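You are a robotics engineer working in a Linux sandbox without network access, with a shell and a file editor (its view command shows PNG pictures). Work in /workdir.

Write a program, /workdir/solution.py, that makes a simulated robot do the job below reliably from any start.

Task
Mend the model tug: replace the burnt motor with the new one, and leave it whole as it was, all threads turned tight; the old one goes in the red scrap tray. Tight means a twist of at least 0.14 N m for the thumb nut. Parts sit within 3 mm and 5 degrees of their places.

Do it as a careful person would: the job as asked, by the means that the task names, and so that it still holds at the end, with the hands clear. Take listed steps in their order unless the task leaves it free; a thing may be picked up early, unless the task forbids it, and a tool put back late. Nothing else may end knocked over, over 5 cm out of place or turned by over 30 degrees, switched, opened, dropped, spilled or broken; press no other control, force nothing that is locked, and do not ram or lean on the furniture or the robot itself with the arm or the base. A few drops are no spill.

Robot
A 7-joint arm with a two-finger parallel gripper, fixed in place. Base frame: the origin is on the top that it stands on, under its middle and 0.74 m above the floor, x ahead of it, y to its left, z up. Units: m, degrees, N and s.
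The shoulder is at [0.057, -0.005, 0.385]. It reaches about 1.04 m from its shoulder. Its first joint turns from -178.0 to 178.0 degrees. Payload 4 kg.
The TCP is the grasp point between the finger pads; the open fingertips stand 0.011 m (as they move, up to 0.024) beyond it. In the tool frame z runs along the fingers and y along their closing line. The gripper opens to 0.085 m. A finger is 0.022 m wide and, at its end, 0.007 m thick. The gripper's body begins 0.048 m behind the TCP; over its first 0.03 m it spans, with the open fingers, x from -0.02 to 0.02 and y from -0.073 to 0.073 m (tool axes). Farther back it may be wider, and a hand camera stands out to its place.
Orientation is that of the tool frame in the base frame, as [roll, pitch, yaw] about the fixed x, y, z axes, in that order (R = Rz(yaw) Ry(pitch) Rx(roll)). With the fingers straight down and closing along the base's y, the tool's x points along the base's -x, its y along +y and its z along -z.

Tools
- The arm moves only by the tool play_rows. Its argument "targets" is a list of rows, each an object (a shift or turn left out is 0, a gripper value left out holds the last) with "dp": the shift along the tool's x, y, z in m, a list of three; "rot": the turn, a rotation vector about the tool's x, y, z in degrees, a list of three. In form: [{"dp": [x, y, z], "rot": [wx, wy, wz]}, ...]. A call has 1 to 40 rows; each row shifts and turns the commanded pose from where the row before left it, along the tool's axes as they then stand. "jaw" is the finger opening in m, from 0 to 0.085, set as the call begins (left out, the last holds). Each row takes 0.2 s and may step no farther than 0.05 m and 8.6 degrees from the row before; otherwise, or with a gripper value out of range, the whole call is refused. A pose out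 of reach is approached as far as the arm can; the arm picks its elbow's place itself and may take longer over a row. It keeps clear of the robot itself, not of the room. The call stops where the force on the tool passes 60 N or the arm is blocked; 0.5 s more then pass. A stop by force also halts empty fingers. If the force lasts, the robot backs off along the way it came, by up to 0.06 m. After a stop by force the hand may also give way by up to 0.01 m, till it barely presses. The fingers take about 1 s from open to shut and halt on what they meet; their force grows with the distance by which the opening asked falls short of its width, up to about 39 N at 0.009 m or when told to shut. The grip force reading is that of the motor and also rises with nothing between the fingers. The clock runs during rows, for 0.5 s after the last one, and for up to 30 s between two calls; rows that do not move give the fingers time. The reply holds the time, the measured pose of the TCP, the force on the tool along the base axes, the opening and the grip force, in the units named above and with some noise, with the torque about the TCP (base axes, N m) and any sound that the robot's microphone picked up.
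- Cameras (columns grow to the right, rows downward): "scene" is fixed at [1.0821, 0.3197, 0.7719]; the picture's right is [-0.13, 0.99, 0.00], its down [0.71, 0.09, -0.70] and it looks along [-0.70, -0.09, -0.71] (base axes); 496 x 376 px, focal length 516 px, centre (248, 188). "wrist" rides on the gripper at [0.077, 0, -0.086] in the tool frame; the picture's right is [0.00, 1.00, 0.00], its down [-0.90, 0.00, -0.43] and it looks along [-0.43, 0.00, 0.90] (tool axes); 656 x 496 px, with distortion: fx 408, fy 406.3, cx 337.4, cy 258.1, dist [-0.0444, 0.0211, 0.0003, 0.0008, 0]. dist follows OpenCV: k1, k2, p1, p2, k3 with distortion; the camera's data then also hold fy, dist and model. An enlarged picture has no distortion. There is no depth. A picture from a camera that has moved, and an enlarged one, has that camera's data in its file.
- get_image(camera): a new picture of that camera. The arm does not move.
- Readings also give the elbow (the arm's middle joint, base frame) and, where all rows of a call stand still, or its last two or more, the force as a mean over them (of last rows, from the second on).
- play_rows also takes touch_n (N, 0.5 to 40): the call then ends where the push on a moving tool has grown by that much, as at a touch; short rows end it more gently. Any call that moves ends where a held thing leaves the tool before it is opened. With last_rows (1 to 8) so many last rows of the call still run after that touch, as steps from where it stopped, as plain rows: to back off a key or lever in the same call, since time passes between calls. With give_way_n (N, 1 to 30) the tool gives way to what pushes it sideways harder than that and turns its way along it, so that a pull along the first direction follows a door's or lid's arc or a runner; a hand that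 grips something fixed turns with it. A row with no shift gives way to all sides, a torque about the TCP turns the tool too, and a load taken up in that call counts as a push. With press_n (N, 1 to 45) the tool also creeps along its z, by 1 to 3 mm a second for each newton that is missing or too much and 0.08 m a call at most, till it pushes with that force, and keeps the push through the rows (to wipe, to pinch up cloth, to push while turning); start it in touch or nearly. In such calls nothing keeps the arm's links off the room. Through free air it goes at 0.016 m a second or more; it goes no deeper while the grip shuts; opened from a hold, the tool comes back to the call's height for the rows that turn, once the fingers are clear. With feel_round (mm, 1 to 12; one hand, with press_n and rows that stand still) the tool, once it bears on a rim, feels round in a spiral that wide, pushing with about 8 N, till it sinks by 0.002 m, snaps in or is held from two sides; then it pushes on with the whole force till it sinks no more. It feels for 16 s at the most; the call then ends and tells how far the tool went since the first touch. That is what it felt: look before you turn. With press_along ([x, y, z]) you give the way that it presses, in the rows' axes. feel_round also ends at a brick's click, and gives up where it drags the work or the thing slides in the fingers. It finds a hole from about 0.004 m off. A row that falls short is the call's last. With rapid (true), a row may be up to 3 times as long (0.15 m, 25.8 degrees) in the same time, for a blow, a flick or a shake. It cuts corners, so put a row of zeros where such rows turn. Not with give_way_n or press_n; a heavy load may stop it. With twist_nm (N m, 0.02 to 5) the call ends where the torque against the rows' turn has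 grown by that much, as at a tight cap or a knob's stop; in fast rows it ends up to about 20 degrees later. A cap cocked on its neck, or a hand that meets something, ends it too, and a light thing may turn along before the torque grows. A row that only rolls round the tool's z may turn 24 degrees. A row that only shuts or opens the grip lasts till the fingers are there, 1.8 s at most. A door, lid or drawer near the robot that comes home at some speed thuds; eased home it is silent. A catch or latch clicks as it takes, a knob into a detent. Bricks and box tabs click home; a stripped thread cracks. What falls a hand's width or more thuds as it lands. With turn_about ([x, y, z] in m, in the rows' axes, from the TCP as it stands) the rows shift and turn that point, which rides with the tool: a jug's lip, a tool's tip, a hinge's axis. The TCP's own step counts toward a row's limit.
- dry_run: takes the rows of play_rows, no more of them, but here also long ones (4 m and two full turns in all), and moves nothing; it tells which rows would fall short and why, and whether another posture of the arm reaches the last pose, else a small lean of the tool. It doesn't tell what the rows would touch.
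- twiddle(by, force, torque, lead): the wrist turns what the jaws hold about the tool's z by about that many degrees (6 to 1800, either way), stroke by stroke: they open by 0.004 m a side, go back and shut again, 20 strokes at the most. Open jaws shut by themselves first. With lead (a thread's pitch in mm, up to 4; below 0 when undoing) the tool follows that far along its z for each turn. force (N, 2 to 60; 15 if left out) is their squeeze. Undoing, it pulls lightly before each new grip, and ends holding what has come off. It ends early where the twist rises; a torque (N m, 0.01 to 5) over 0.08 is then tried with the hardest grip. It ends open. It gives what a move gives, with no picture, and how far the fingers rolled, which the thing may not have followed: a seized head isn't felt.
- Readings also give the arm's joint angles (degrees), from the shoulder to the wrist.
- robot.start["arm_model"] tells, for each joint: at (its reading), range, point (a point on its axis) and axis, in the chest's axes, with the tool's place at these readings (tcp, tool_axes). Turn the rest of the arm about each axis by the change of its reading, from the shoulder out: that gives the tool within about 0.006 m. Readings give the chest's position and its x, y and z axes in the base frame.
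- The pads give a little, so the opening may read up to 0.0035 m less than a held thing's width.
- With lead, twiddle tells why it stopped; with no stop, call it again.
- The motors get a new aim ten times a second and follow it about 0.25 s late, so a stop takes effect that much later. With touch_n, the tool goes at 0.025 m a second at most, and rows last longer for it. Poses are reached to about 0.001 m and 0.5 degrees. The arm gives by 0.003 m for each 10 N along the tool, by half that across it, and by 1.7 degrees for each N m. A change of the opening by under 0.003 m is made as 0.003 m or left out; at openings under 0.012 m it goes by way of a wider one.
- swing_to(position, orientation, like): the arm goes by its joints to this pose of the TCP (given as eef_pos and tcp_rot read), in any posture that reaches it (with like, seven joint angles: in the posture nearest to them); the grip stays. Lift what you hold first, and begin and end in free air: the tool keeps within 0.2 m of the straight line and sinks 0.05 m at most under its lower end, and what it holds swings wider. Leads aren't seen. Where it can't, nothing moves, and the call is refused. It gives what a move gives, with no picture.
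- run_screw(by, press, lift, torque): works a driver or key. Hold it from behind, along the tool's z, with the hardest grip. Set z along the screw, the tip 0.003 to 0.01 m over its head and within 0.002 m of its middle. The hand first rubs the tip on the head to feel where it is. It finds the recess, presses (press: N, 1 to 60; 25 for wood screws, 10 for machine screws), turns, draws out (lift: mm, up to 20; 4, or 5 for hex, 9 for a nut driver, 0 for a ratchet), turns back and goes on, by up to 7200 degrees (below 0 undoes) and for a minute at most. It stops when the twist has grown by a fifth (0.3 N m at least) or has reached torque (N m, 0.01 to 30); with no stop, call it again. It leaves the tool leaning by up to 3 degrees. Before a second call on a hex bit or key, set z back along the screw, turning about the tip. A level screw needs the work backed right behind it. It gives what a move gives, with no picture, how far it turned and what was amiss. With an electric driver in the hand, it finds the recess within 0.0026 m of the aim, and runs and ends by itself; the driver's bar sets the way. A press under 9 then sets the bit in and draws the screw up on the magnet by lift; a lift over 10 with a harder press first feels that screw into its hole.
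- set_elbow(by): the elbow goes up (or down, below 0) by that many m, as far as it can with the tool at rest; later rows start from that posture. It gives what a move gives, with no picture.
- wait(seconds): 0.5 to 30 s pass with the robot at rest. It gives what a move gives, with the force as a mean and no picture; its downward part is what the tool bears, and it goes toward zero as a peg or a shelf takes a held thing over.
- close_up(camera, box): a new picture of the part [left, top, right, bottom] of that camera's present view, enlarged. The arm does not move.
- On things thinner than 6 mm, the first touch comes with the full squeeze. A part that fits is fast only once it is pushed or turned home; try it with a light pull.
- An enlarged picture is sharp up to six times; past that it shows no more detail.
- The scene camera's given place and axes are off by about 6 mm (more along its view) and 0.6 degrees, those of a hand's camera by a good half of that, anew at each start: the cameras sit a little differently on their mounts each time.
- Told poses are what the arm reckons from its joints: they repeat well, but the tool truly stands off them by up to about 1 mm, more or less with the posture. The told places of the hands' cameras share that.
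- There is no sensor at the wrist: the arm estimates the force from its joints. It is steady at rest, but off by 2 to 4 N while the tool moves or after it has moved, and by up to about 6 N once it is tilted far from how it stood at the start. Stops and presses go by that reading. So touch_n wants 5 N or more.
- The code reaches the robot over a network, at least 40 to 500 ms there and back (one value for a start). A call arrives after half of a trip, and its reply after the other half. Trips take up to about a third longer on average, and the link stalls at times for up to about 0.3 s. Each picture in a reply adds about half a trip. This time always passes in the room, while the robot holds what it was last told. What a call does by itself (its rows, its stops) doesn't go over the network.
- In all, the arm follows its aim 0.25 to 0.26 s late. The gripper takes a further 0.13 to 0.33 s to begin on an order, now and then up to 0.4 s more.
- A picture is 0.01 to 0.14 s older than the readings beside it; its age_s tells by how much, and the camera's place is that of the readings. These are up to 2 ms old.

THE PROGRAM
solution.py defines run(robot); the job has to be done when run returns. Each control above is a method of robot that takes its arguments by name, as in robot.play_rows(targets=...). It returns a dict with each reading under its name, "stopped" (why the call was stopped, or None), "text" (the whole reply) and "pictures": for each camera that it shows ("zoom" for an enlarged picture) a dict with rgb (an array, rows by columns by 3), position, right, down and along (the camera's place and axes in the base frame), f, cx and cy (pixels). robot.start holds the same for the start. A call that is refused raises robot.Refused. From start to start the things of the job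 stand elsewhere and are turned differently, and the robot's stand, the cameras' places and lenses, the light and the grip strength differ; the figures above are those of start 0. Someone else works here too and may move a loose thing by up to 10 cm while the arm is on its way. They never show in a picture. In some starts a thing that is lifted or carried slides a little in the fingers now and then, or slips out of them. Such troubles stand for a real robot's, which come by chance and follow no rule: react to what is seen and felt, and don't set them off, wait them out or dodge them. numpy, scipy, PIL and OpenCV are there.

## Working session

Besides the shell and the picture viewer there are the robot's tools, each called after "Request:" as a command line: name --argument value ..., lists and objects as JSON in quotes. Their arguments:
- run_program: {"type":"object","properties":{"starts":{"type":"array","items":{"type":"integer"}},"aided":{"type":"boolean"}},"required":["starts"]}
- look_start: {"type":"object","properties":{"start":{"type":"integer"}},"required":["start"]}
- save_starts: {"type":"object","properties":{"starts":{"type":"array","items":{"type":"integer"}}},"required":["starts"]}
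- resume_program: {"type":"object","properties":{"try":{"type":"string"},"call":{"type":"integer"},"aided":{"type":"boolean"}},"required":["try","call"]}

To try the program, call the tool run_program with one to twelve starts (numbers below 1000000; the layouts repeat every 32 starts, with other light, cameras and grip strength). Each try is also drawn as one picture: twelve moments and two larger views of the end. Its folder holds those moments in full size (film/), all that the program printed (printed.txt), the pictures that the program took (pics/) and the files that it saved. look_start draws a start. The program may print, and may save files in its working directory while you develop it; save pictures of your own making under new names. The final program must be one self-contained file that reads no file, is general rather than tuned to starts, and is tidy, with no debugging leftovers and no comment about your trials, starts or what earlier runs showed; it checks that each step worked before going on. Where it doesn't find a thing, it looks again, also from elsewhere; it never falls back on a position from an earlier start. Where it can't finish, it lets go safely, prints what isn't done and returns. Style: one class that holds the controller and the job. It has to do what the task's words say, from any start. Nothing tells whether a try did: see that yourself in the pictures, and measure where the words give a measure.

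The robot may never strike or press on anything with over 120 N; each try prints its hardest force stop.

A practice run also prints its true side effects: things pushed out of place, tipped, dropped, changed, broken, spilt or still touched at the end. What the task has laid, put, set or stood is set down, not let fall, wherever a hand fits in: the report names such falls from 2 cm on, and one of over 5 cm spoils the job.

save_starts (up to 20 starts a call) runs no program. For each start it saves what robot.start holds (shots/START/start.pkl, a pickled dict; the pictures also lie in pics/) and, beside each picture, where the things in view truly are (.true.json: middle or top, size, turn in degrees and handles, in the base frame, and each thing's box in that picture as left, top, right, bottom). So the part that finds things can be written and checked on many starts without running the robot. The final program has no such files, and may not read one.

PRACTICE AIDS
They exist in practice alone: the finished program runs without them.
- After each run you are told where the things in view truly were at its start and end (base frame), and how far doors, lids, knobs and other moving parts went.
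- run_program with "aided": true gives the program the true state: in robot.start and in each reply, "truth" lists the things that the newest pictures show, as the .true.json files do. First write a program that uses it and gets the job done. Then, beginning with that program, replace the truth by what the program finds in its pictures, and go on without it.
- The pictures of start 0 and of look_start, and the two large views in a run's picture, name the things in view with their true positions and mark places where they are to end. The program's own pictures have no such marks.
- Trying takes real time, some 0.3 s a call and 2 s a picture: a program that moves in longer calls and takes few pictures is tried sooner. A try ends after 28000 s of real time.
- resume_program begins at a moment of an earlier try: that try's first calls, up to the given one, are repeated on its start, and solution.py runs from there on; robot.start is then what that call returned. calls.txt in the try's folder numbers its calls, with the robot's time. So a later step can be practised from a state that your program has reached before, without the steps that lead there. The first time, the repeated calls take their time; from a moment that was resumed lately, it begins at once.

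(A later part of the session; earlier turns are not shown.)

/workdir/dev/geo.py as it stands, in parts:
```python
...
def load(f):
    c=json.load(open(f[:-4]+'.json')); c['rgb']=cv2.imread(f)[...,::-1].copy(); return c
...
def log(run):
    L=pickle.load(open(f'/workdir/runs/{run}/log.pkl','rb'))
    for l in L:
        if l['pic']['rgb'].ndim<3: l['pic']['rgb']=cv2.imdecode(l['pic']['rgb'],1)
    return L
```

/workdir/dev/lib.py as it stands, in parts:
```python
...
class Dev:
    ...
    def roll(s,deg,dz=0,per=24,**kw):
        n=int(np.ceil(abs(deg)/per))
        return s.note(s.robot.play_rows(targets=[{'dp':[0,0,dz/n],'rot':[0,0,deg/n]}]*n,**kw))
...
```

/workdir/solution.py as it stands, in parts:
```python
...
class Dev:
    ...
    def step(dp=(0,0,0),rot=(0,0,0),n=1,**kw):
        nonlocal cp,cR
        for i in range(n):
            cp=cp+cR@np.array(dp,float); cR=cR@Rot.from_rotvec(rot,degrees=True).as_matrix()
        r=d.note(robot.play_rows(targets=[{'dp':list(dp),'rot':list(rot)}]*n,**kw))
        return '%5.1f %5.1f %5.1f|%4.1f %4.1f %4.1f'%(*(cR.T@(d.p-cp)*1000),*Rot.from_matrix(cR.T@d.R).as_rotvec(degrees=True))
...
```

View /workdir/view/a.png

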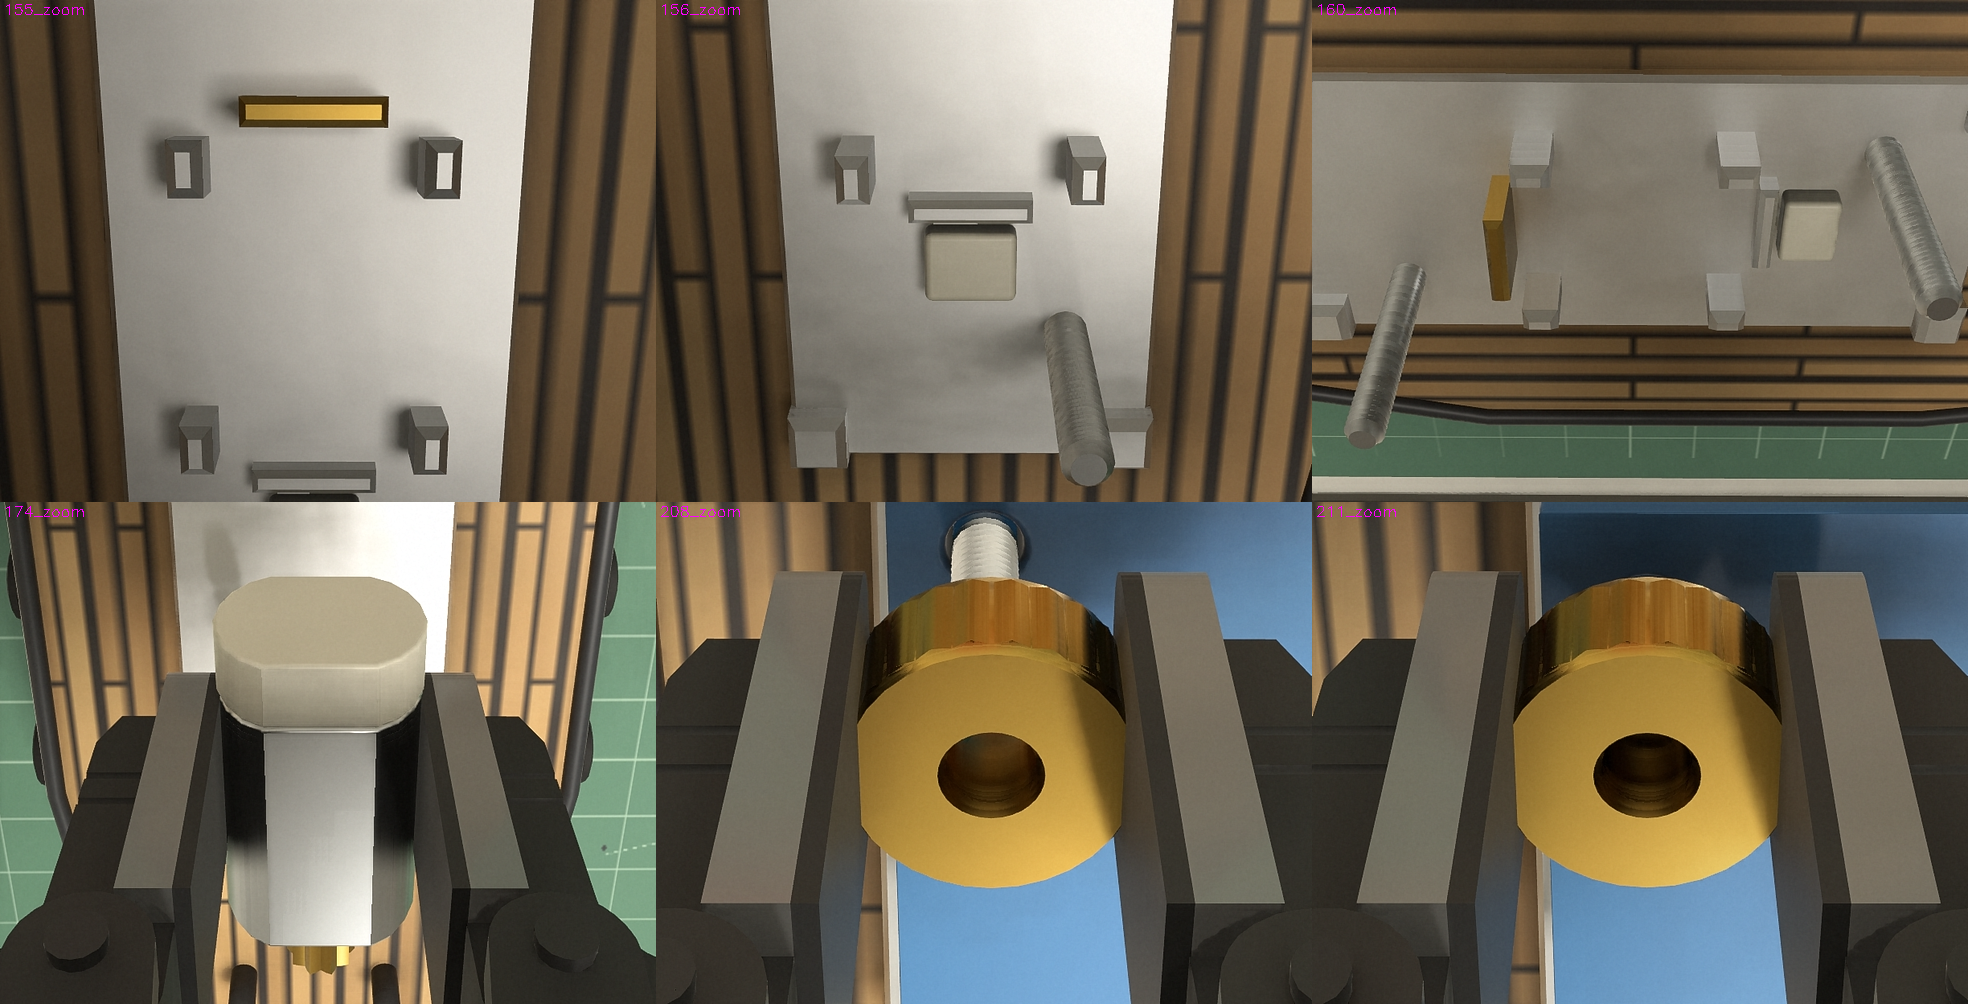

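```bash
mkdir -p /workdir/src; cd /workdir; cat > src/a_geometry.py <<'E'
"""Replaces the burnt motor of the model tug and closes the tug again.

Every thing is modelled as a few convex prisms.  The same models serve to find
and measure things in the pictures and to plan grips that touch nothing else.
Poses are 4 x 4 matrices in metres; the shapes are written down in millimetres.
"""
from itertools import product
from types import SimpleNamespace

import cv2
import numpy as np
from scipy.optimize import least_squares
from scipy.spatial.transform import Rotation

MM = 0.001


# ---------------------------------------------------------------- poses

def pose(x=0.0, y=0.0, z=0.0, roll=0.0, pitch=0.0, yaw=0.0):
    result = np.eye(4)
    result[:3, :3] = Rotation.from_euler("xyz", [roll, pitch, yaw], degrees=True).as_matrix()
    result[:3, 3] = x, y, z
    return result


def nudge(step):
    """Pose from a shift (m) and a rotation vector (rad)."""
    result = np.eye(4)
    result[:3, :3] = cv2.Rodrigues(np.array(step[3:], float))[0]
    result[:3, 3] = step[:3]
    return result


def inverse(at):
    result = np.eye(4)
    result[:3, :3] = at[:3, :3].T
    result[:3, 3] = -at[:3, :3].T @ at[:3, 3]
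    return result


def carry(at, points):
    return points @ at[:3, :3].T + at[:3, 3]


def shifted(at, shift):
    result = at.copy()
    result[:3, 3] += shift
    return result


def raised(at, height):
    return shifted(at, (0, 0, height))


def at_height(at, height):
    return raised(at, height - at[2, 3])


def heading(at):
    return np.degrees(np.arctan2(at[1, 0], at[0, 0]))


def lean(at):
    """Angle of a pose's z axis from straight up."""
    return np.degrees(np.arccos(np.clip(at[2, 2], -1, 1)))


def distance(a, b):
    return np.linalg.norm(a[:3, 3] - b[:3, 3])


def turn_between(a, b):
    return np.degrees(Rotation.from_matrix(a[:3, :3].T @ b[:3, :3]).magnitude())


def wrap(angle):
    return (angle + 180.0) % 360.0 - 180.0


def unit(vectors):
    return vectors / (np.linalg.norm(vectors, axis=-1, keepdims=True) + 1e-12)


# ---------------------------------------------------------------- solids

def prism(outline, low, high, tint=None, sides=None, at=np.eye(4), seen=True):
    """Convex outline (counter-clockwise, mm) drawn out along z.

    tint is the colour of the two ends and sides that of the wall ("" where it
    mirrors its surroundings).  Unless seen, its edges are not looked for.
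    """
    outline = np.array(outline, float) * MM
    count = len(outline)
    rings = [carry(at, np.c_[outline, np.full(count, z * MM)]) for z in (low, high)]
    up = at[:3, 2]
    walls = unit(np.cross(np.roll(rings[0], -1, 0) - rings[0], up))
    edges, faces = [], []
    for i in range(count):
        j = (i + 1) % count
        edges += [(rings[0][i], rings[0][j], walls[i], -up), (rings[1][i], rings[1][j], walls[i], up),
                  (rings[0][i], rings[1][i], walls[i], walls[i - 1])]
        faces.append((np.array([rings[0][i], rings[0][j], rings[1][j], rings[1][i]]), walls[i],
                      tint if sides is None else sides))
    faces += [(rings[0], -up, tint), (rings[1], up, tint)]
    return SimpleNamespace(edges=edges, faces=faces, seen=seen, corners=np.vstack(rings))


def box(x0, x1, y0, y1, z0, z1, *args, **options):
    (x0, x1), (y0, y1) = sorted((x0, x1)), sorted((y0, y1))
    return prism([(x0, y0), (x1, y0), (x1, y1), (x0, y1)], z0, z1, *args, **options)


def circle(radius, x=0.0, y=0.0, corners=24):
    angles = np.arange(corners) * 2 * np.pi / corners
    return np.c_[x + radius * np.cos(angles), y + radius * np.sin(angles)]


def rod(a, b, radius, tint):
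    a, b = np.array(a, float), np.array(b, float)
    at = pose(*a * MM, 0, 90, np.degrees(np.arctan2(b[1] - a[1], b[0] - a[0])))
    solid = prism(circle(radius, corners=14), 0, np.linalg.norm(b - a), tint, at=at)
    solid.edges = solid.edges[2::3]
    return solid


def spread(corners, normal, spacing):
    """Points that cover a convex face evenly."""
    middle = corners.mean(0)
    u = unit(corners[1] - corners[0])
    axes = np.array([u, np.cross(normal, u)])
    flat = (corners - middle) @ axes.T
    lines = []
    for low, high in zip(flat.min(0), flat.max(0)):
        count = max(1, round((high - low) / spacing))
        lines.append(low + (np.arange(count) + 0.5) * (high - low) / count)
    grid = np.array(list(product(*lines)))
    inside = [cv2.pointPolygonTest(flat.astype(np.float32), tuple(p), False) >= 0 for p in grid]
    return middle + grid[inside] @ axes


def shape(solids, spacing):
    """Gathers solids into planes, points along their edges and points on their skin."""
    planes, first, rim, skin, outer = [], [], [], [], []
    for solid in solids:
        first.append(len(planes))
        planes += [np.r_[normal, -normal @ corners[0]] for corners, normal, _ in solid.faces]
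        outer.append(solid.corners)
        for a, b, left, right in solid.edges:
            length = np.linalg.norm(b - a)
            count = max(1, round(length / (spacing * MM)))
            points = a + np.outer((np.arange(count) + 0.5) / count, b - a)
            outer.append(points)
            if solid.seen:
                weight = min(1.0, length / (spacing * MM))
                rim += [np.r_[p, unit(b - a), left, right, weight] for p in points]
        for corners, normal, tint in solid.faces:
            if tint:
                skin += [(p, normal, tint) for p in spread(corners, normal, 2 * spacing * MM)]
    rim = np.array(rim).reshape(-1, 13)
    outer = np.vstack(outer)
    return SimpleNamespace(
        planes=np.array(planes), first=np.array(first), outer=outer,
        low=outer.min(0), high=outer.max(0),
        rim=rim[:, :3], along=rim[:, 3:6], left=rim[:, 6:9], right=rim[:, 9:12], weight=rim[:, 12],
        sharp=(rim[:, 6:9] * rim[:, 9:12]).sum(1) < 0.85,
        skin=np.array([s[0] for s in skin]).reshape(-1, 3),
        outward=np.array([s[1] for s in skin]).reshape(-1, 3),
        tints=[s[2] for s in skin])


def clearance(points, form, at):
    """Rough distance of each point from a shape; below zero inside it."""
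    heights = carry(inverse(at), points) @ form.planes[:, :3].T + form.planes[:, 3]
    return np.maximum.reduceat(heights, form.first, 1).min(1)


def hidden(points, eye, form, at, swell):
    """Tells for each point whether a shape, swollen by so much, hides it from the eye."""
    back = inverse(at)
    near = carry(back, points) @ form.planes[:, :3].T + form.planes[:, 3] - swell
    far = form.planes[:, :3] @ carry(back, eye) + form.planes[:, 3] - swell
    cross = near / np.where(near == far, 1e-12, near - far)
    enter = np.where(near > 0, np.where(far < 0, cross, 2.0), 0.0)
    leave = np.where((near <= 0) & (far > 0), cross, 1.0)
    return (np.maximum.reduceat(enter, form.first, 1)
            < np.minimum.reduceat(leave, form.first, 1)).any(1)
E
cat > dev/models.py <<'E'
# parametrised models for dimension fitting
DIM=dict(
 x0=-140.,x1=-131.,x2=-106.,x3=-57.,x4=30.,x5=78.,x6=115.,x7=139.5,y0=12.,y1=30.5,y2=45.,y3=51.5,y5=41.5,y6=23.,y7=3.,rz=72.,rr=1.7,
 bx=57.5,by=24.5,bz=75.,
 hx=61.,hy=29.,hz=123.1,wx=23.,wy=22.,wz=157.,wt=3.,wc=34.,wbx=20.,wby=19.,fc=-30.,fr=13.,fz=163.,fi=10.5,
 cx=50.,cy=22.,cz=4.,ch=3.8,chx=40.,chy=13.,
 nr=11.,nh=4.1,nz=7.,
 m0=-19.,m1=11.,m2=19.,mr=12.,mf=10.,p0=-32.,p1=-25.,pr=3.5)
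def models(D):
    d=SimpleNamespace(**D); M={}
    half=[(d.x0,d.y0),(d.x1,d.y1),(d.x2,d.y2),(d.x3,d.y3),(d.x4,d.y3),(d.x5,d.y5),(d.x6,d.y6),(d.x7,d.y7)]
    deck=[(x,-y) for x,y in half]+half[::-1]
    M['hull']=shape([prism(deck,60,d.rz-0.5,'wood','',seen=False),box(-d.bx,d.bx,-d.by,d.by,72,d.bz,'white')]
      +[rod((*a,d.rz),(*b,d.rz),d.rr,'') for a,b in zip(deck,deck[1:]+deck[:1])]
      +[box(s*49,s*58.5,t*16,t*25.5,72,83,seen=False) for s in (1,-1) for t in (1,-1)]
      +[prism(circle(3,s*40,s*13,8),75,114,seen=False) for s in (1,-1)],5)
    M['house']=shape([box(-d.hx,d.hx,-d.hy,d.hy,0,d.hz-72,'white')],4)
    M['wheel']=shape([box(-d.wx,d.wx,-d.wy,d.wy,d.wz-123-d.wt,d.wz-123,'white'),box(-d.wbx,d.wbx,-d.wby,d.wby,0,d.wz-123-d.wt,'')],3)
    M['funnel']=shape([prism(circle(d.fr),0,d.fz-123,'dark','yellow'),prism(circle(d.fi),20,d.fz-123+0.1,'yellow')],3)
    M['clamp']=shape([box(-d.cx,d.cx,-d.cy,d.cy,-d.cz,d.cz,'blue')]+[prism(circle(d.ch,s*d.chx,s*d.chy,16),-d.cz-0.1,d.cz+0.1) for s in (1,-1)],3)
    M['nut']=shape([prism(circle(d.nr),-d.nz,d.nz,'brass',''),prism(circle(d.nh,corners=16),-d.nz-0.1,d.nz+0.1)],2)
    sec=np.clip(circle(d.mr),(-99,-d.mf),(99,d.mf)); sec=np.delete(sec,[5,6,7,17,18,19],0); ax=pose(roll=90,yaw=90)
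    M['motor']=shape([prism(sec,d.m0,d.m1,'',at=ax),prism(sec,d.m1,d.m2,'white',at=ax),prism(circle(d.pr,corners=14),d.p0,d.p1,'brass',at=ax)],2)
    return M
def reach_of_tips(opening):
    return 0.011+np.sqrt(0.0575**2-(opening/2-0.0057)**2)-0.044
def hand_shape(opening):
    w,tip=opening/2/MM,reach_of_tips(opening)/MM
    side=pose(roll=90,yaw=90)
    solids=[box(-38,38,-43,43,-160,-70),box(60,102,-22,22,-122,-78),box(-55,86,-45,45,-165,-120),box(-56,-30,-30,30,-127,-88)]
    for turn in (0,180):
        at=pose(yaw=turn)@side
        solids+=[prism([(w,tip-38),(w+7.5,tip-38),(w+7.5,tip),(w,tip)],-11,11,at=at),
                 prism([(w,tip-56),(w+30,tip-56),(w+30,tip-42),(w+14,tip-33),(w+7,tip-30),(w,tip-37)],-14,14,at=at),
                 prism([(6,-90),(48,-90),(w+32,tip-52),(w+28,tip-44),(w,tip-46)],-20,20,at=at)]
    return shape(solids,6)
E
cat > /tmp/a.py <<'E'
import sys; sys.path.insert(0,'/workdir/dev')
import geo
exec(open('/workdir/src/a_geometry.py').read()); exec(open('/workdir/dev/models.py').read())
L=geo.log('020_start4'); out=[]
for i in (2,7,14,40,49,56):
    l=L[i]; c=l['pic']; im=c['rgb'][...,::-1].copy(); im=(255*(im/255.)**0.6).astype(np.uint8)
    T=np.eye(4); T[:3,:3]=l['R']; T[:3,3]=l['p']; h=hand_shape(l['o'])
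    v,u=np.mgrid[0:496:2,0:656:2]
    K=np.array([[c['f'],0,c['cx']],[0,c['fy'],c['cy']],[0,0,1]]); xy=cv2.undistortPoints(np.c_[u.ravel(),v.ravel()].astype(float)[:,None],K,np.array(c['dist']))[:,0]
    P=np.array(c['position'])+0.3*(xy[:,:1]*c['right']+xy[:,1:]*c['down']+c['along'])
    h2=SimpleNamespace(planes=h.planes[h.first[4]:],first=h.first[4:]-h.first[4])
    m=hidden(P,np.array(c['position']),h2,T,0).reshape(u.shape).astype(np.uint8)
    m=cv2.resize(m,(656,496),interpolation=cv2.INTER_NEAREST); cv2.drawContours(im,cv2.findContours(m,cv2.RETR_LIST,1)[0],-1,(0,0,255),1)
    out.append(im[250:])
cv2.imwrite('view/a.png',np.vstack([np.hstack(out[:2]),np.hstack(out[2:4]),np.hstack(out[4:])]))
E
python3 /tmp/a.py
```

```text
(no output)
```

View /workdir/view/a.png

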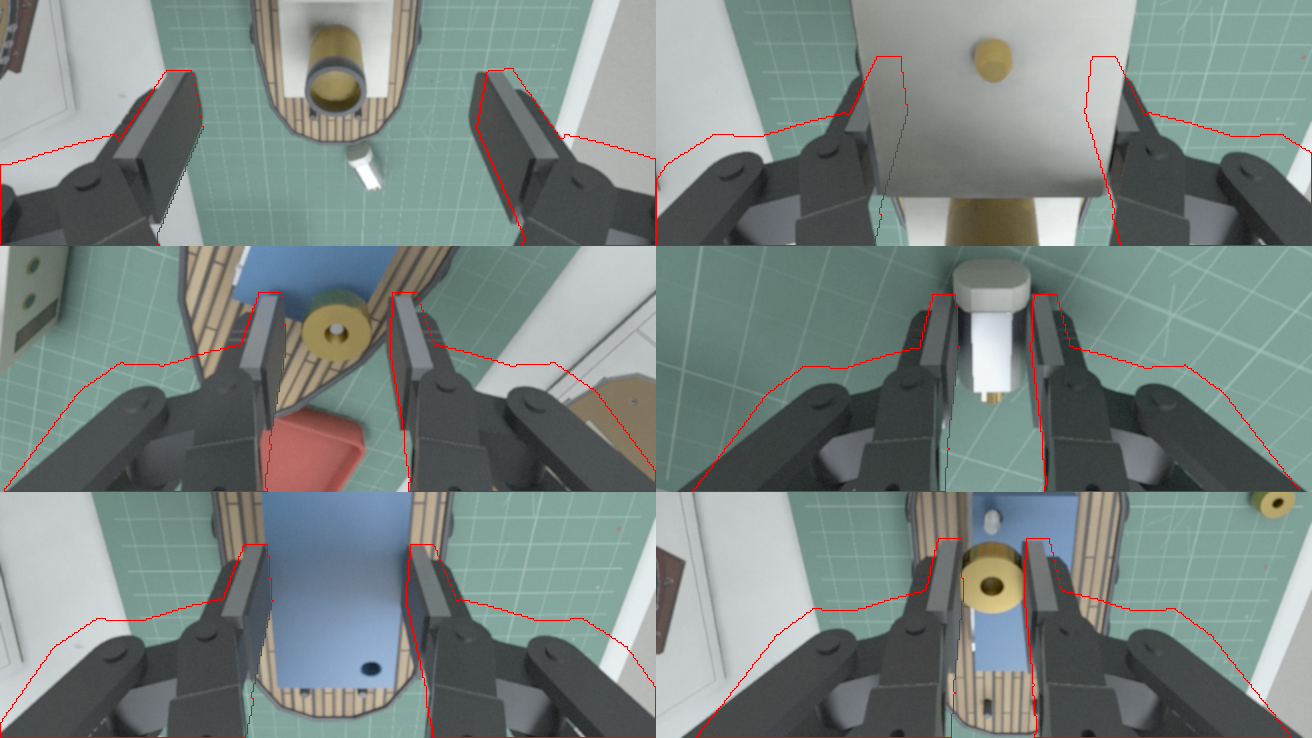

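```bash
cd /workdir; cat > src/c_vision.py <<'E'


# ---------------------------------------------------------------- pictures

def develop(picture, tool):
    """Turns a picture into a view: free of distortion, with the pose of its camera."""
    focal = np.array([picture["f"], picture.get("fy", picture["f"])])
    centre = np.array([picture["cx"], picture["cy"]]) - 0.5
    rgb = picture["rgb"].astype(np.float32)
    if "dist" in picture:
        matrix = np.array([[focal[0], 0, centre[0]], [0, focal[1], centre[1]], [0, 0, 1]])
        maps = cv2.initUndistortRectifyMap(matrix, np.array(picture["dist"], float), None, matrix,
                                           rgb.shape[1::-1], cv2.CV_32FC1)
        rgb = cv2.remap(rgb, *maps, cv2.INTER_CUBIC, borderMode=cv2.BORDER_REPLICATE)
    told = np.eye(4)
    told[:3, :3] = Rotation.from_matrix(
        np.array([picture["right"], picture["down"], picture["along"]]).T).as_matrix()
    told[:3, 3] = picture["position"]
    return SimpleNamespace(rgb=cv2.GaussianBlur(np.clip(rgb, 0, 255), (0, 0), 0.7), focal=focal,
                           centre=centre, told=told, at=told, tool=tool)


def project(view, points):
    local = carry(inverse(view.at), points)
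    return local[..., :2] / np.maximum(local[..., 2:], 1e-3) * view.focal + view.centre


def in_frame(view, pixels, border=4):
    size = np.array(view.rgb.shape[1::-1])
    return ((pixels >= border) & (pixels < size - border)).all(-1)


def unblocked(view, points, form, at, others):
    """Tells which points of a shape are in the picture with nothing in front of them."""
    eye = view.at[:3, 3]
    free = in_frame(view, project(view, points))
    for other, other_at, swell in [(form, at, -0.05 * MM)] + others:
        if free.any():
            free[free] = ~hidden(points[free], eye, other, other_at, swell)
    return free


def seen_edges(view, form, at, others):
    """Indices of the rim points of a shape that should show as edges."""
    rays = unit(carry(inverse(at), view.at[:3, 3]) - form.rim)
    left, right = (rays * form.left).sum(1), (rays * form.right).sum(1)
    creased = form.sharp & (np.minimum(left, right) > 0.15)
    index = np.flatnonzero(((left * right < 0) | creased) & (abs((rays * form.along).sum(1)) < 0.95))
    return index[unblocked(view, carry(at, form.rim[index]), form, at, others)]


def edge_normals(view, points, along):
    pixels = project(view, points)
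    step = unit(project(view, points + MM * along) - pixels)
    return pixels, step[..., ::-1] * [1, -1]


def match_edges(view, pixels, normals, reach):
    """Looks across each expected edge for the real one: its offset in pixels and its strength."""
    steps = np.arange(-reach - 2, reach + 3)
    lines = pixels[:, None] + steps[:, None] * normals[:, None]
    sideways = normals[:, None, ::-1] * [1, -1]
    colours = sum(cv2.remap(view.rgb, (lines + k * sideways).astype(np.float32), None,
                            cv2.INTER_LINEAR, borderMode=cv2.BORDER_REPLICATE) for k in (-1.5, 0, 1.5)) / 3
    slope = np.linalg.norm(colours[:, 2:] - colours[:, :-2], axis=2) / 2
    before, here, after = slope[:, :-2], slope[:, 1:-1], slope[:, 2:]
    worth = here / (here + 8) * np.exp(-0.5 * (steps[2:-2] / reach) ** 2) * (here >= np.maximum(before, after))
    rows, best = np.arange(len(pixels)), worth.argmax(1)
    before, here, after = before[rows, best], here[rows, best], after[rows, best]
    fine = 0.5 * (before - after) / np.minimum(before - 2 * here + after, -1e-6)
    strength = np.where(worth[rows, best] > 0, here ** 2 / (here ** 2 + 16), 0)
    return steps[2:-2][best] + np.clip(fine, -0.5, 0.5), strength


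def edge_equations(view, form, at, index, reach):
    """Misfit of a shape's edges (px), its weights, the points and the misfit's gradients there."""
    points = carry(at, form.rim[index])
    pixels, normals = edge_normals(view, points, form.along[index] @ at[:3, :3].T)
    offset, strength = match_edges(view, pixels, normals, reach)
    local = carry(inverse(view.at), points)
    across = normals * view.focal / local[:, 2:]
    gradient = np.c_[across, -(across * local[:, :2]).sum(1) / local[:, 2]] @ view.at[:3, :3].T
    weight = form.weight[index] * strength / (1 + (offset / (0.25 * reach)) ** 2) ** 2
    return offset, weight, points, gradient


def levers(points, gradient, frame):
    """How the misfits change with small shifts and turns along a frame's axes."""
    return np.c_[gradient @ frame[:3, :3], np.cross(points - frame[:3, 3], gradient) @ frame[:3, :3]]


def fit(views, form, at, others, slack, reaches, axes=np.eye(4)):
    """Moves a shape till its edges lie on those in the views.

    slack tells how far it may be off along and about the axes (mm, degrees);
    reaches are the distances in pixels within which edges are sought, round by round.
    """
    firmness = 1 / (np.r_[np.multiply(slack[:3], MM), np.radians(slack[3:])] + 1e-7) ** 2
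    moved = np.zeros(6)
    for reach in reaches:
        shown = [(view, seen_edges(view, form, at, others + view.hand)) for view in views]
        for _ in range(3):
            frame = axes.copy()
            frame[:3, 3] = at[:3, 3]
            matrix, pull = np.diag(firmness), -firmness * moved
            for view, index in shown:
                if len(index):
                    offset, weight, points, gradient = edge_equations(view, form, at, index, reach)
                    lever = levers(points, gradient, frame)
                    matrix += (lever.T * weight) @ lever
                    pull += (lever.T * weight) @ offset
            step = np.linalg.solve(matrix, pull)
            moved += step
            at = frame @ nudge(step) @ inverse(frame) @ at
    return at
E
cat > dev/base.py <<'E'
import sys, pickle, time; sys.path.insert(0,'/workdir/dev')
import geo
for f in ('src/a_geometry.py','dev/models.py','src/c_vision.py'): exec(open('/workdir/'+f).read())
np.set_printoptions(precision=2, suppress=True, linewidth=170)
NAMES={'tug hull':('hull',(0,0,-0.062)),'tug deckhouse':('house',(0,0,-0.030)),'tug wheelhouse':('wheel',(0,0,-0.02)),'yellow funnel':('funnel',(0,0,-0.02)),'thumb nut':('nut',(0,0,0)),"thumb nut'":('nut',(0,0,0)),'blue motor clamp':('clamp',(0,0,0)),'new motor':('motor',(0.0065,0,0)),'burnt motor':('motor',(0.0065,0,0))}
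_h={}
def mkview(l):
    T=np.eye(4); T[:3,:3]=l['R']; T[:3,3]=l['p']; v=develop(l['pic'],T); k=round(l['o'],3)
    if k not in _h: _h[k]=hand_shape(k)
    h=_h[k]; h=SimpleNamespace(planes=h.planes[h.first[4]:],first=h.first[4:]-h.first[4])
    v.hand=[(h,T,0.0015)]; v.tag=l['tag']; v.truth={}; v.o=l['o']
    for n,(m,off) in NAMES.items():
        t=l['truth'].get(n)
        if t: v.truth[n]=(m,pose(*t['centre'],yaw=t['yaw'])@pose(*off),t['tilt'])
    return v
def draw(v,items,sc=2,crop=None):
    im=cv2.resize(v.rgb[...,::-1].astype(np.uint8),None,fx=sc,fy=sc,interpolation=cv2.INTER_CUBIC)
    for form,at,others in items:
        i=seen_edges(v,form,at,others+v.hand)
        for p in project(v,carry(at,form.rim[i])): cv2.circle(im,tuple(np.round(((p+0.5)*sc-0.5)*16).astype(int)),16,(255,0,255),-1,16,4)
    return im
E
cat > /tmp/a.py <<'E'
exec(open('/workdir/dev/base.py').read())
t=time.time(); M=models(DIM); print(time.time()-t,{k:(len(m.rim),len(m.planes),len(m.skin)) for k,m in M.items()})
L=geo.log('020_start4'); out=[]
for i in (3,11,40,56):
    v=mkview(L[i]); items=[]
    for n,(m,at,tilt) in v.truth.items():
        others=[(M[m2],a2,0.0005) for n2,(m2,a2,_) in v.truth.items() if n2!=n]
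        t=time.time(); a=fit([v],M[m],at,others,(3,3,2,0,0,2),(8,4,2)); print(i,n,(a-at)[:3,3]*1000,round(wrap(heading(a)-heading(at)),2),round(time.time()-t,3))
        items.append((M[m],a,others))
    out.append(draw(v,items,1.5))
cv2.imwrite('view/a.png',np.vstack([np.hstack(out[:2]),np.hstack(out[2:4])]))
E
python3 /tmp/a.py
```

```text
0.0954294204711914 {'hull': (1928, 324, 622), 'house': (228, 6, 474), 'wheel': (268, 12, 142), 'funnel': (576, 52, 282), 'clamp': (364, 42, 286), 'nut': (360, 44, 42), 'motor': (572, 56, 132)}
3 tug hull [0.92 0.73 2.32] -0.27 0.024
3 tug deckhouse [ 0.09  1.17 -0.37] -0.31 0.017
3 tug wheelhouse [-0.87  1.61 -4.18] -0.34 0.015
3 yellow funnel [0.69 1.11 0.72] 0.1 0.013
3 new motor [-1.66  0.36  0.48] -1.01 0.013
11 tug hull [-0.26 -0.55 -0.37] -0.17 0.016
11 tug deckhouse [-0.39 -0.89 -2.27] -2.17 0.01
11 tug wheelhouse [ 0.32  0.23 -0.  ] -0.01 0.007
11 yellow funnel [-3.36 -0.37 -0.26] -0.01 0.006
11 thumb nut [ 0.13  0.35 -1.86] 0.07 0.007
11 thumb nut' [-1.4   0.33  0.03] -0.0 0.006
11 blue motor clamp [ 0.04 -1.44 -2.91] 0.03 0.009
11 new motor [ 1.19  0.17 -1.01] -3.24 0.007
40 tug hull [-0.04 -0.07  0.01] -0.03 0.005
40 tug deckhouse [0. 0. 0.] 0.0 0.001
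40 tug wheelhouse [0. 0. 0.] 0.0 0.001
40 yellow funnel [0. 0. 0.] 0.0 0.001
40 new motor [ 0.79  1.43 -1.02] 1.05 0.008
56 tug hull [ 0.47  0.96 -1.01] -0.6 0.015
56 tug deckhouse [ 1.7   2.18 -0.82] 1.53 0.006
56 tug wheelhouse [0. 0. 0.] 0.0 0.001
56 yellow funnel [0. 0. 0.] 0.0 0.001
56 thumb nut [ 0.78 -0.86  0.14] -0.0 0.006
56 thumb nut' [ 1.28  0.05 -0.64] -0.0 0.005
56 blue motor clamp [-1.16  0.74 -2.19] -0.5 0.008
56 new motor [0. 0. 0.] 0.0 0.004
```

View /workdir/view/a.png

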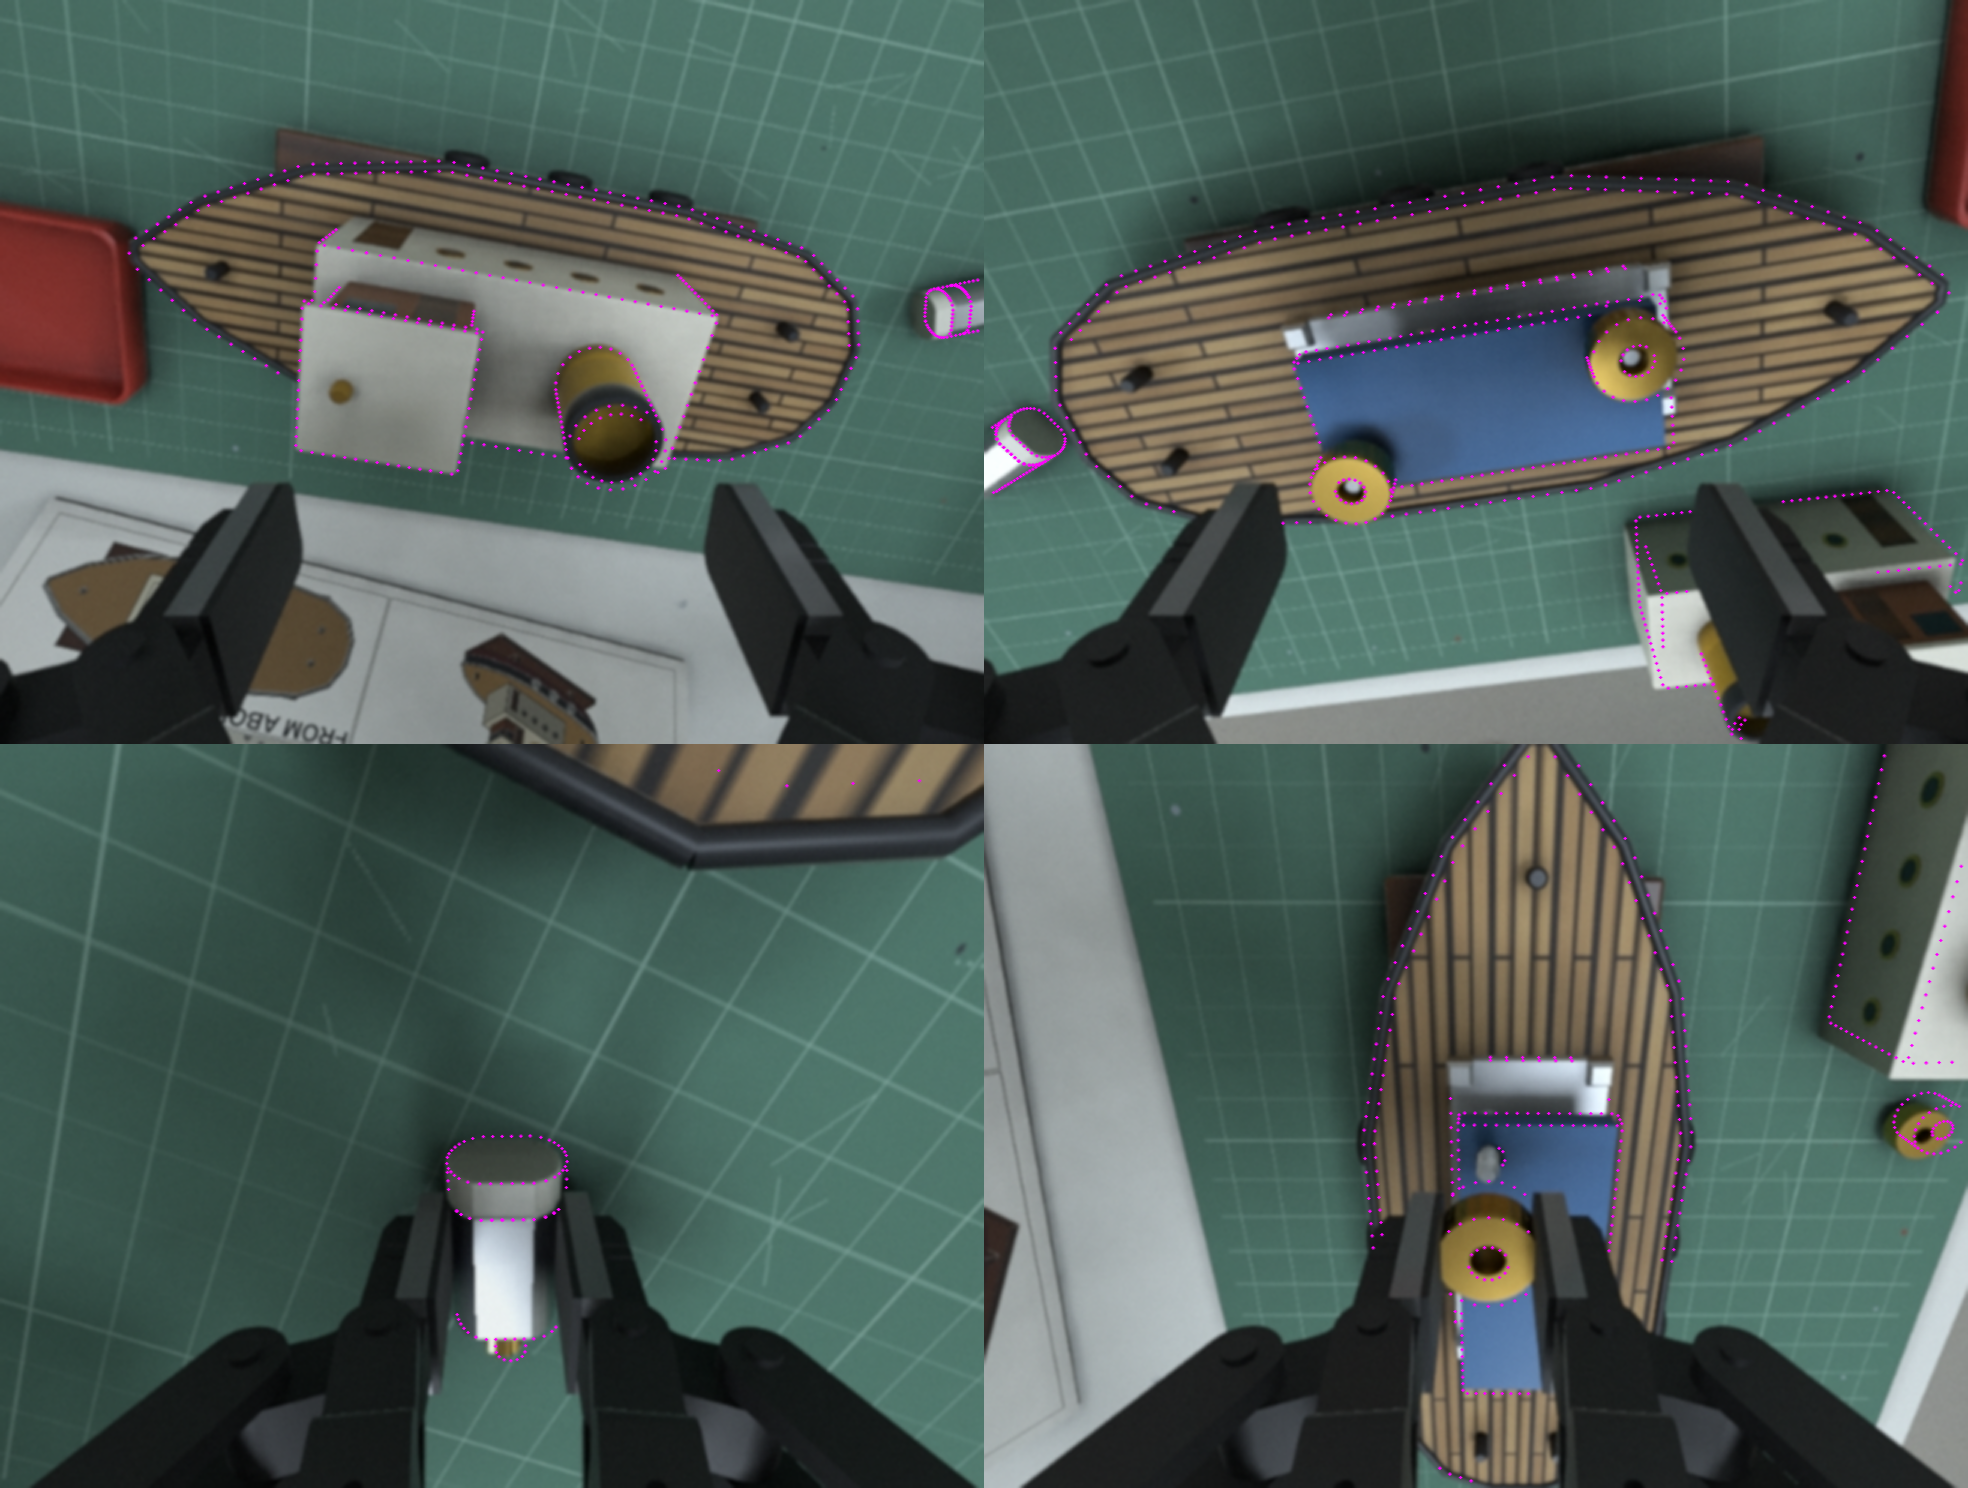

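```bash
cd /workdir; python3 - <<'E'
import re
s=open('dev/models.py').read()
s=s.replace("""prism(circle(d.pr,corners=14),d.p0,d.p1,'brass',at=ax)],2)""","""prism(circle(d.pr,corners=14),d.p0,d.p1,'brass',at=ax),box(d.m0+0.1,d.m1-0.1,-d.ms,d.ms,-d.mf-0.1,d.mf+0.1,'white','')],2)""").replace("pr=3.5)","pr=3.5,ms=5.8,frk=0.,fb=8.)")
s=s.replace("""M['funnel']=shape([prism(circle(d.fr),0,d.fz-123,'dark','yellow'),prism(circle(d.fi),20,d.fz-123+0.1,'yellow')],3)""","""rk=pose(pitch=d.frk); M['funnel']=shape([prism(circle(d.fr),0,d.fz-123-d.fb,'yellow',at=rk),prism(circle(d.fr2),d.fz-123-d.fb,d.fz-123,'','dark',at=rk),prism(circle(d.fi),20,d.fz-123+0.1,at=rk)],3)""").replace("fr=13.,fz=163.,fi=10.5","fr=12.,fr2=12.5,fz=163.,fi=10.")
s=s.replace("""                 prism([(w,tip-56),(w+30,tip-56),(w+30,tip-42),(w+14,tip-33),(w+7,tip-30),(w,tip-37)],-14,14,at=at),
                 prism([(6,-90),(48,-90),(w+32,tip-52),(w+28,tip-44),(w,tip-46)],-20,20,at=at)]""","""                 prism([(w+2,tip-45),(w+17,tip-45),(w+16,tip-26),(w+13,tip-18),(w+2,tip-18)],-8,8,at=at),
                 prism([(w,tip-58),(w+31,tip-58),(w+31,tip-47),(w+15,tip-38),(w,tip-38)],-14,14,at=at),
                 prism([(6,-95),(52,-95),(w+33,tip-56),(w+27,tip-48),(w,tip-50)],-20,20,at=at)]""")
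open('dev/models.py','w').write(s)
E
cat > dev/bundle.py <<'E'
exec(open('/workdir/dev/base.py').read())
import scipy.sparse as sp, scipy.sparse.linalg as spl
runs=['020_start%d'%s for s in (4,53,33,44,68,48)]+['019_start%d'%s for s in (0,2,3,5,7,9)]
V=[]; EP={}
for r,run in enumerate(runs):
    last={}
    for i,l in enumerate(geo.log(run)):
        if l['tag'] in('scene','lost','look') or 'dist' not in l['pic']: continue
        if i>(58 if run!='020_start48' else 40): break
        v=mkview(l); v.r=r; v.rgb=v.rgb.astype(np.float16); v.items=[]
        for n in ('tug deckhouse','tug wheelhouse','yellow funnel','tug hull'):
            if n in v.truth: last[n]=v.truth[n]
        v.all={**last,**v.truth}
        for n,(m,at,tilt) in v.truth.items():
            held=np.linalg.norm(at[:2,3]-l['p'][:2])<0.045 and abs(at[2,3]-l['p'][2])<0.06 and m!='hull' and l['tag'].split()[0] in('over','low')
            if tilt>0 or held or n=='burnt motor': continue
            key=(r,m,tuple(at[:3,3].round(4)),round(heading(at)))
            EP.setdefault(key,[len(EP),at,np.zeros(6)]); v.items.append((n,m,key))
        if l['tag'].split()[0] not in ('over',): V.append(v)
print(len(V),len(EP))
D=dict(DIM)
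try: D.update(pickle.load(open('/workdir/dev/dim.pkl','rb'))[0])
except Exception: pass
keys=list(D); D0=np.array([DIM[k] for k in keys]); CAM=np.zeros((len(runs),6)); nd=len(keys); nc=CAM.size
for it,reach in enumerate(eval(sys.argv[1])):
    M=models(D); dP={m:np.zeros((len(M[m].rim),3,nd)) for m in M}
    for j,k in enumerate(keys):
        M2=models({**D,k:D[k]+1e-4})
        for m in M:
            if len(M2[m].rim)==len(M[m].rim): dP[m][:,:,j]=(M2[m].rim-M[m].rim)/1e-4
    N=nd+nc+6*len(EP); H=np.zeros((N,N)); g=np.zeros(N); st={}
    for v in V:
        v.at=v.told@nudge(CAM[v.r]); h=v.rgb; v.rgb=h.astype(np.float32)
        for n,m,key in v.items:
            e,a0,x=EP[key]; fr=pose(*a0[:3,3]); at=fr@nudge(x)@inverse(fr)@a0
            others=[(M[m2],a2,0.0005 if m2!='hull' else -0.0003) for n2,(m2,a2,_) in v.all.items() if n2!=n]
            idx=seen_edges(v,M[m],at,others+v.hand)
            if len(idx)<15: continue
            off,w,P,G=edge_equations(v,M[m],at,idx,reach)
            if it<3 and m not in('hull','clamp','house'): w=w*0.1
            Jd=np.einsum('ki,kij->kj',G@at[:3,:3],dP[m][idx])*(it>=2); J=np.c_[Jd,-levers(P,G,v.at),levers(P,G,fr)]
            c=np.r_[np.arange(nd),nd+6*v.r+np.arange(6),nd+nc+6*e+np.arange(6)]
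            H[np.ix_(c,c)]+=(J.T*w)@J*0.2; g[c]+=(J.T*w)@off*0.2; st.setdefault(m,[]).append(abs(off))
        v.rgb=h
    x=np.r_[np.array([D[k] for k in keys])-D0,CAM.ravel(),np.concatenate([e[2] for e in EP.values()])]
    sig=np.r_[np.full(nd,1.0),np.tile([.003]*3+[.006]*3,len(runs)),np.tile([.0006,.0006,.0002,1e-3,1e-3,.006],len(EP))]
    s=np.linalg.solve(H+np.diag(1/sig**2),g-x/sig**2)
    for j,k in enumerate(keys): D[k]+=s[j]
    CAM+=s[nd:nd+nc].reshape(-1,6)
    for e in EP.values(): e[2]+=s[nd+nc+6*e[0]:nd+nc+6*e[0]+6]
    print(reach,{m:round(float(np.median(np.concatenate(a))),2) for m,a in st.items()},flush=True)
print({k:round(float(v),2) for k,v in D.items()}); print(np.c_[CAM[:,:3]*1000,np.degrees(CAM[:,3:])])
pickle.dump((D,dict(zip(runs,CAM))),open('/workdir/dev/dim.pkl','wb'))
E
time python3 dev/bundle.py "[12,12,8,8,6,5,4,4,3,3,3,3,2,2,2]"
```

```text
422 303
12 {'hull': 2.45, 'house': 3.37, 'wheel': 4.05, 'funnel': 3.11, 'motor': 2.82, 'nut': 3.61, 'clamp': 3.28}
12 {'hull': 2.24, 'house': 2.93, 'wheel': 3.73, 'funnel': 3.0, 'motor': 2.4, 'nut': 3.14, 'clamp': 2.39}
8 {'hull': 1.7, 'house': 2.06, 'wheel': 2.72, 'funnel': 2.25, 'motor': 1.88, 'nut': 2.33, 'clamp': 1.57}
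8 {'hull': 1.65, 'house': 1.95, 'wheel': 2.62, 'funnel': 2.2, 'motor': 1.77, 'nut': 2.19, 'clamp': 1.39}
6 {'hull': 1.34, 'house': 1.57, 'wheel': 1.91, 'funnel': 1.87, 'motor': 1.31, 'nut': 1.74, 'clamp': 1.09}
5 {'hull': 1.2, 'house': 1.36, 'wheel': 1.59, 'funnel': 1.68, 'motor': 1.13, 'nut': 1.48, 'clamp': 1.0}
4 {'hull': 1.09, 'house': 1.18, 'wheel': 1.25, 'funnel': 1.48, 'motor': 1.0, 'nut': 1.32, 'clamp': 0.92}
4 {'hull': 1.08, 'house': 1.15, 'wheel': 1.23, 'funnel': 1.45, 'motor': 0.98, 'nut': 1.29, 'clamp': 0.91}
3 {'hull': 0.99, 'house': 1.05, 'wheel': 1.09, 'funnel': 1.33, 'motor': 0.9, 'nut': 1.19, 'clamp': 0.87}
3 {'hull': 0.99, 'house': 1.04, 'wheel': 1.09, 'funnel': 1.33, 'motor': 0.89, 'nut': 1.21, 'clamp': 0.88}
3 {'hull': 0.98, 'house': 1.04, 'wheel': 1.08, 'funnel': 1.34, 'motor': 0.88, 'nut': 1.2, 'clamp': 0.87}
3 {'hull': 0.97, 'house': 1.03, 'wheel': 1.08, 'funnel': 1.34, 'motor': 0.87, 'nut': 1.2, 'clamp': 0.87}
2 {'hull': 0.93, 'house': 0.98, 'wheel': 1.01, 'funnel': 1.28, 'motor': 0.83, 'nut': 1.17, 'clamp': 0.85}
2 {'hull': 0.93, 'house': 0.99, 'wheel': 1.02, 'funnel': 1.27, 'motor': 0.84, 'nut': 1.18, 'clamp': 0.87}
2 {'hull': 0.93, 'house': 0.99, 'wheel': 1.02, 'funnel': 1.29, 'motor': 0.85, 'nut': 1.2, 'clamp': 0.88}
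{'x0': -140.98, 'x1': -131.49, 'x2': -105.35, 'x3': -57.73, 'x4': 29.94, 'x5': 78.04, 'x6': 114.69, 'x7': 139.46, 'y0': 11.91, 'y1': 29.69, 'y2': 45.22, 'y3': 51.35, 'y5': 41.45, 'y6': 22.89, 'y7': 3.07, 'rz': 71.42, 'rr': 1.72, 'bx': 58.18, 'by': 24.5, 'bz': 72.95, 'hx': 61.0, 'hy': 29.0, 'hz': 122.84, 'wx': 22.98, 'wy': 22.07, 'wz': 157.12, 'wt': 2.03, 'wc': 34.0, 'wbx': 19.86, 'wby': 18.82, 'fc': -30.0, 'fr': 12.54, 'fr2': 12.78, 'fz': 162.39, 'fi': 10.51, 'cx': 50.06, 'cy': 22.13, 'cz': 3.93, 'ch': 3.53, 'chx': 40.01, 'chy': 12.98, 'nr': 10.96, 'nh': 3.8, 'nz': 7.15, 'm0': -20.31, 'm1': 11.38, 'm2': 19.14, 'mr': 11.73, 'mf': 9.99, 'p0': -31.67, 'p1': -24.63, 'pr': 3.52, 'ms': 6.05, 'frk': 0.02, 'fb': 8.2}
[[ 0.5   0.23 -1.81  0.07 -0.01 -0.16]
 [ 0.36 -1.25  2.18 -0.18 -0.27 -0.05]
 [-0.49  0.23  2.22  0.37 -0.1  -0.08]
 [ 1.47 -0.32  3.02  0.15 -0.13 -0.03]
 [-0.27 -1.08  1.47 -0.01 -0.22 -0.12]
 [ 0.31 -0.    1.24  0.29  0.16 -0.13]
 [-0.44  0.48  1.57 -0.05 -0.21 -0.12]
 [ 0.24  0.51 -0.72 -0.1   0.02  0.18]
 [ 0.66  0.54  1.35  0.44 -0.05 -0.05]
 [ 0.95  1.42 -0.46 -0.03 -0.2  -0.31]
 [-0.66  0.17 -1.31  0.18  0.18  0.1 ]
 [-0.03  0.11 -1.59 -0.09 -0.05 -0.16]]
real	2m52.844s
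user	2m50.925s
sys	0m3.733s
```

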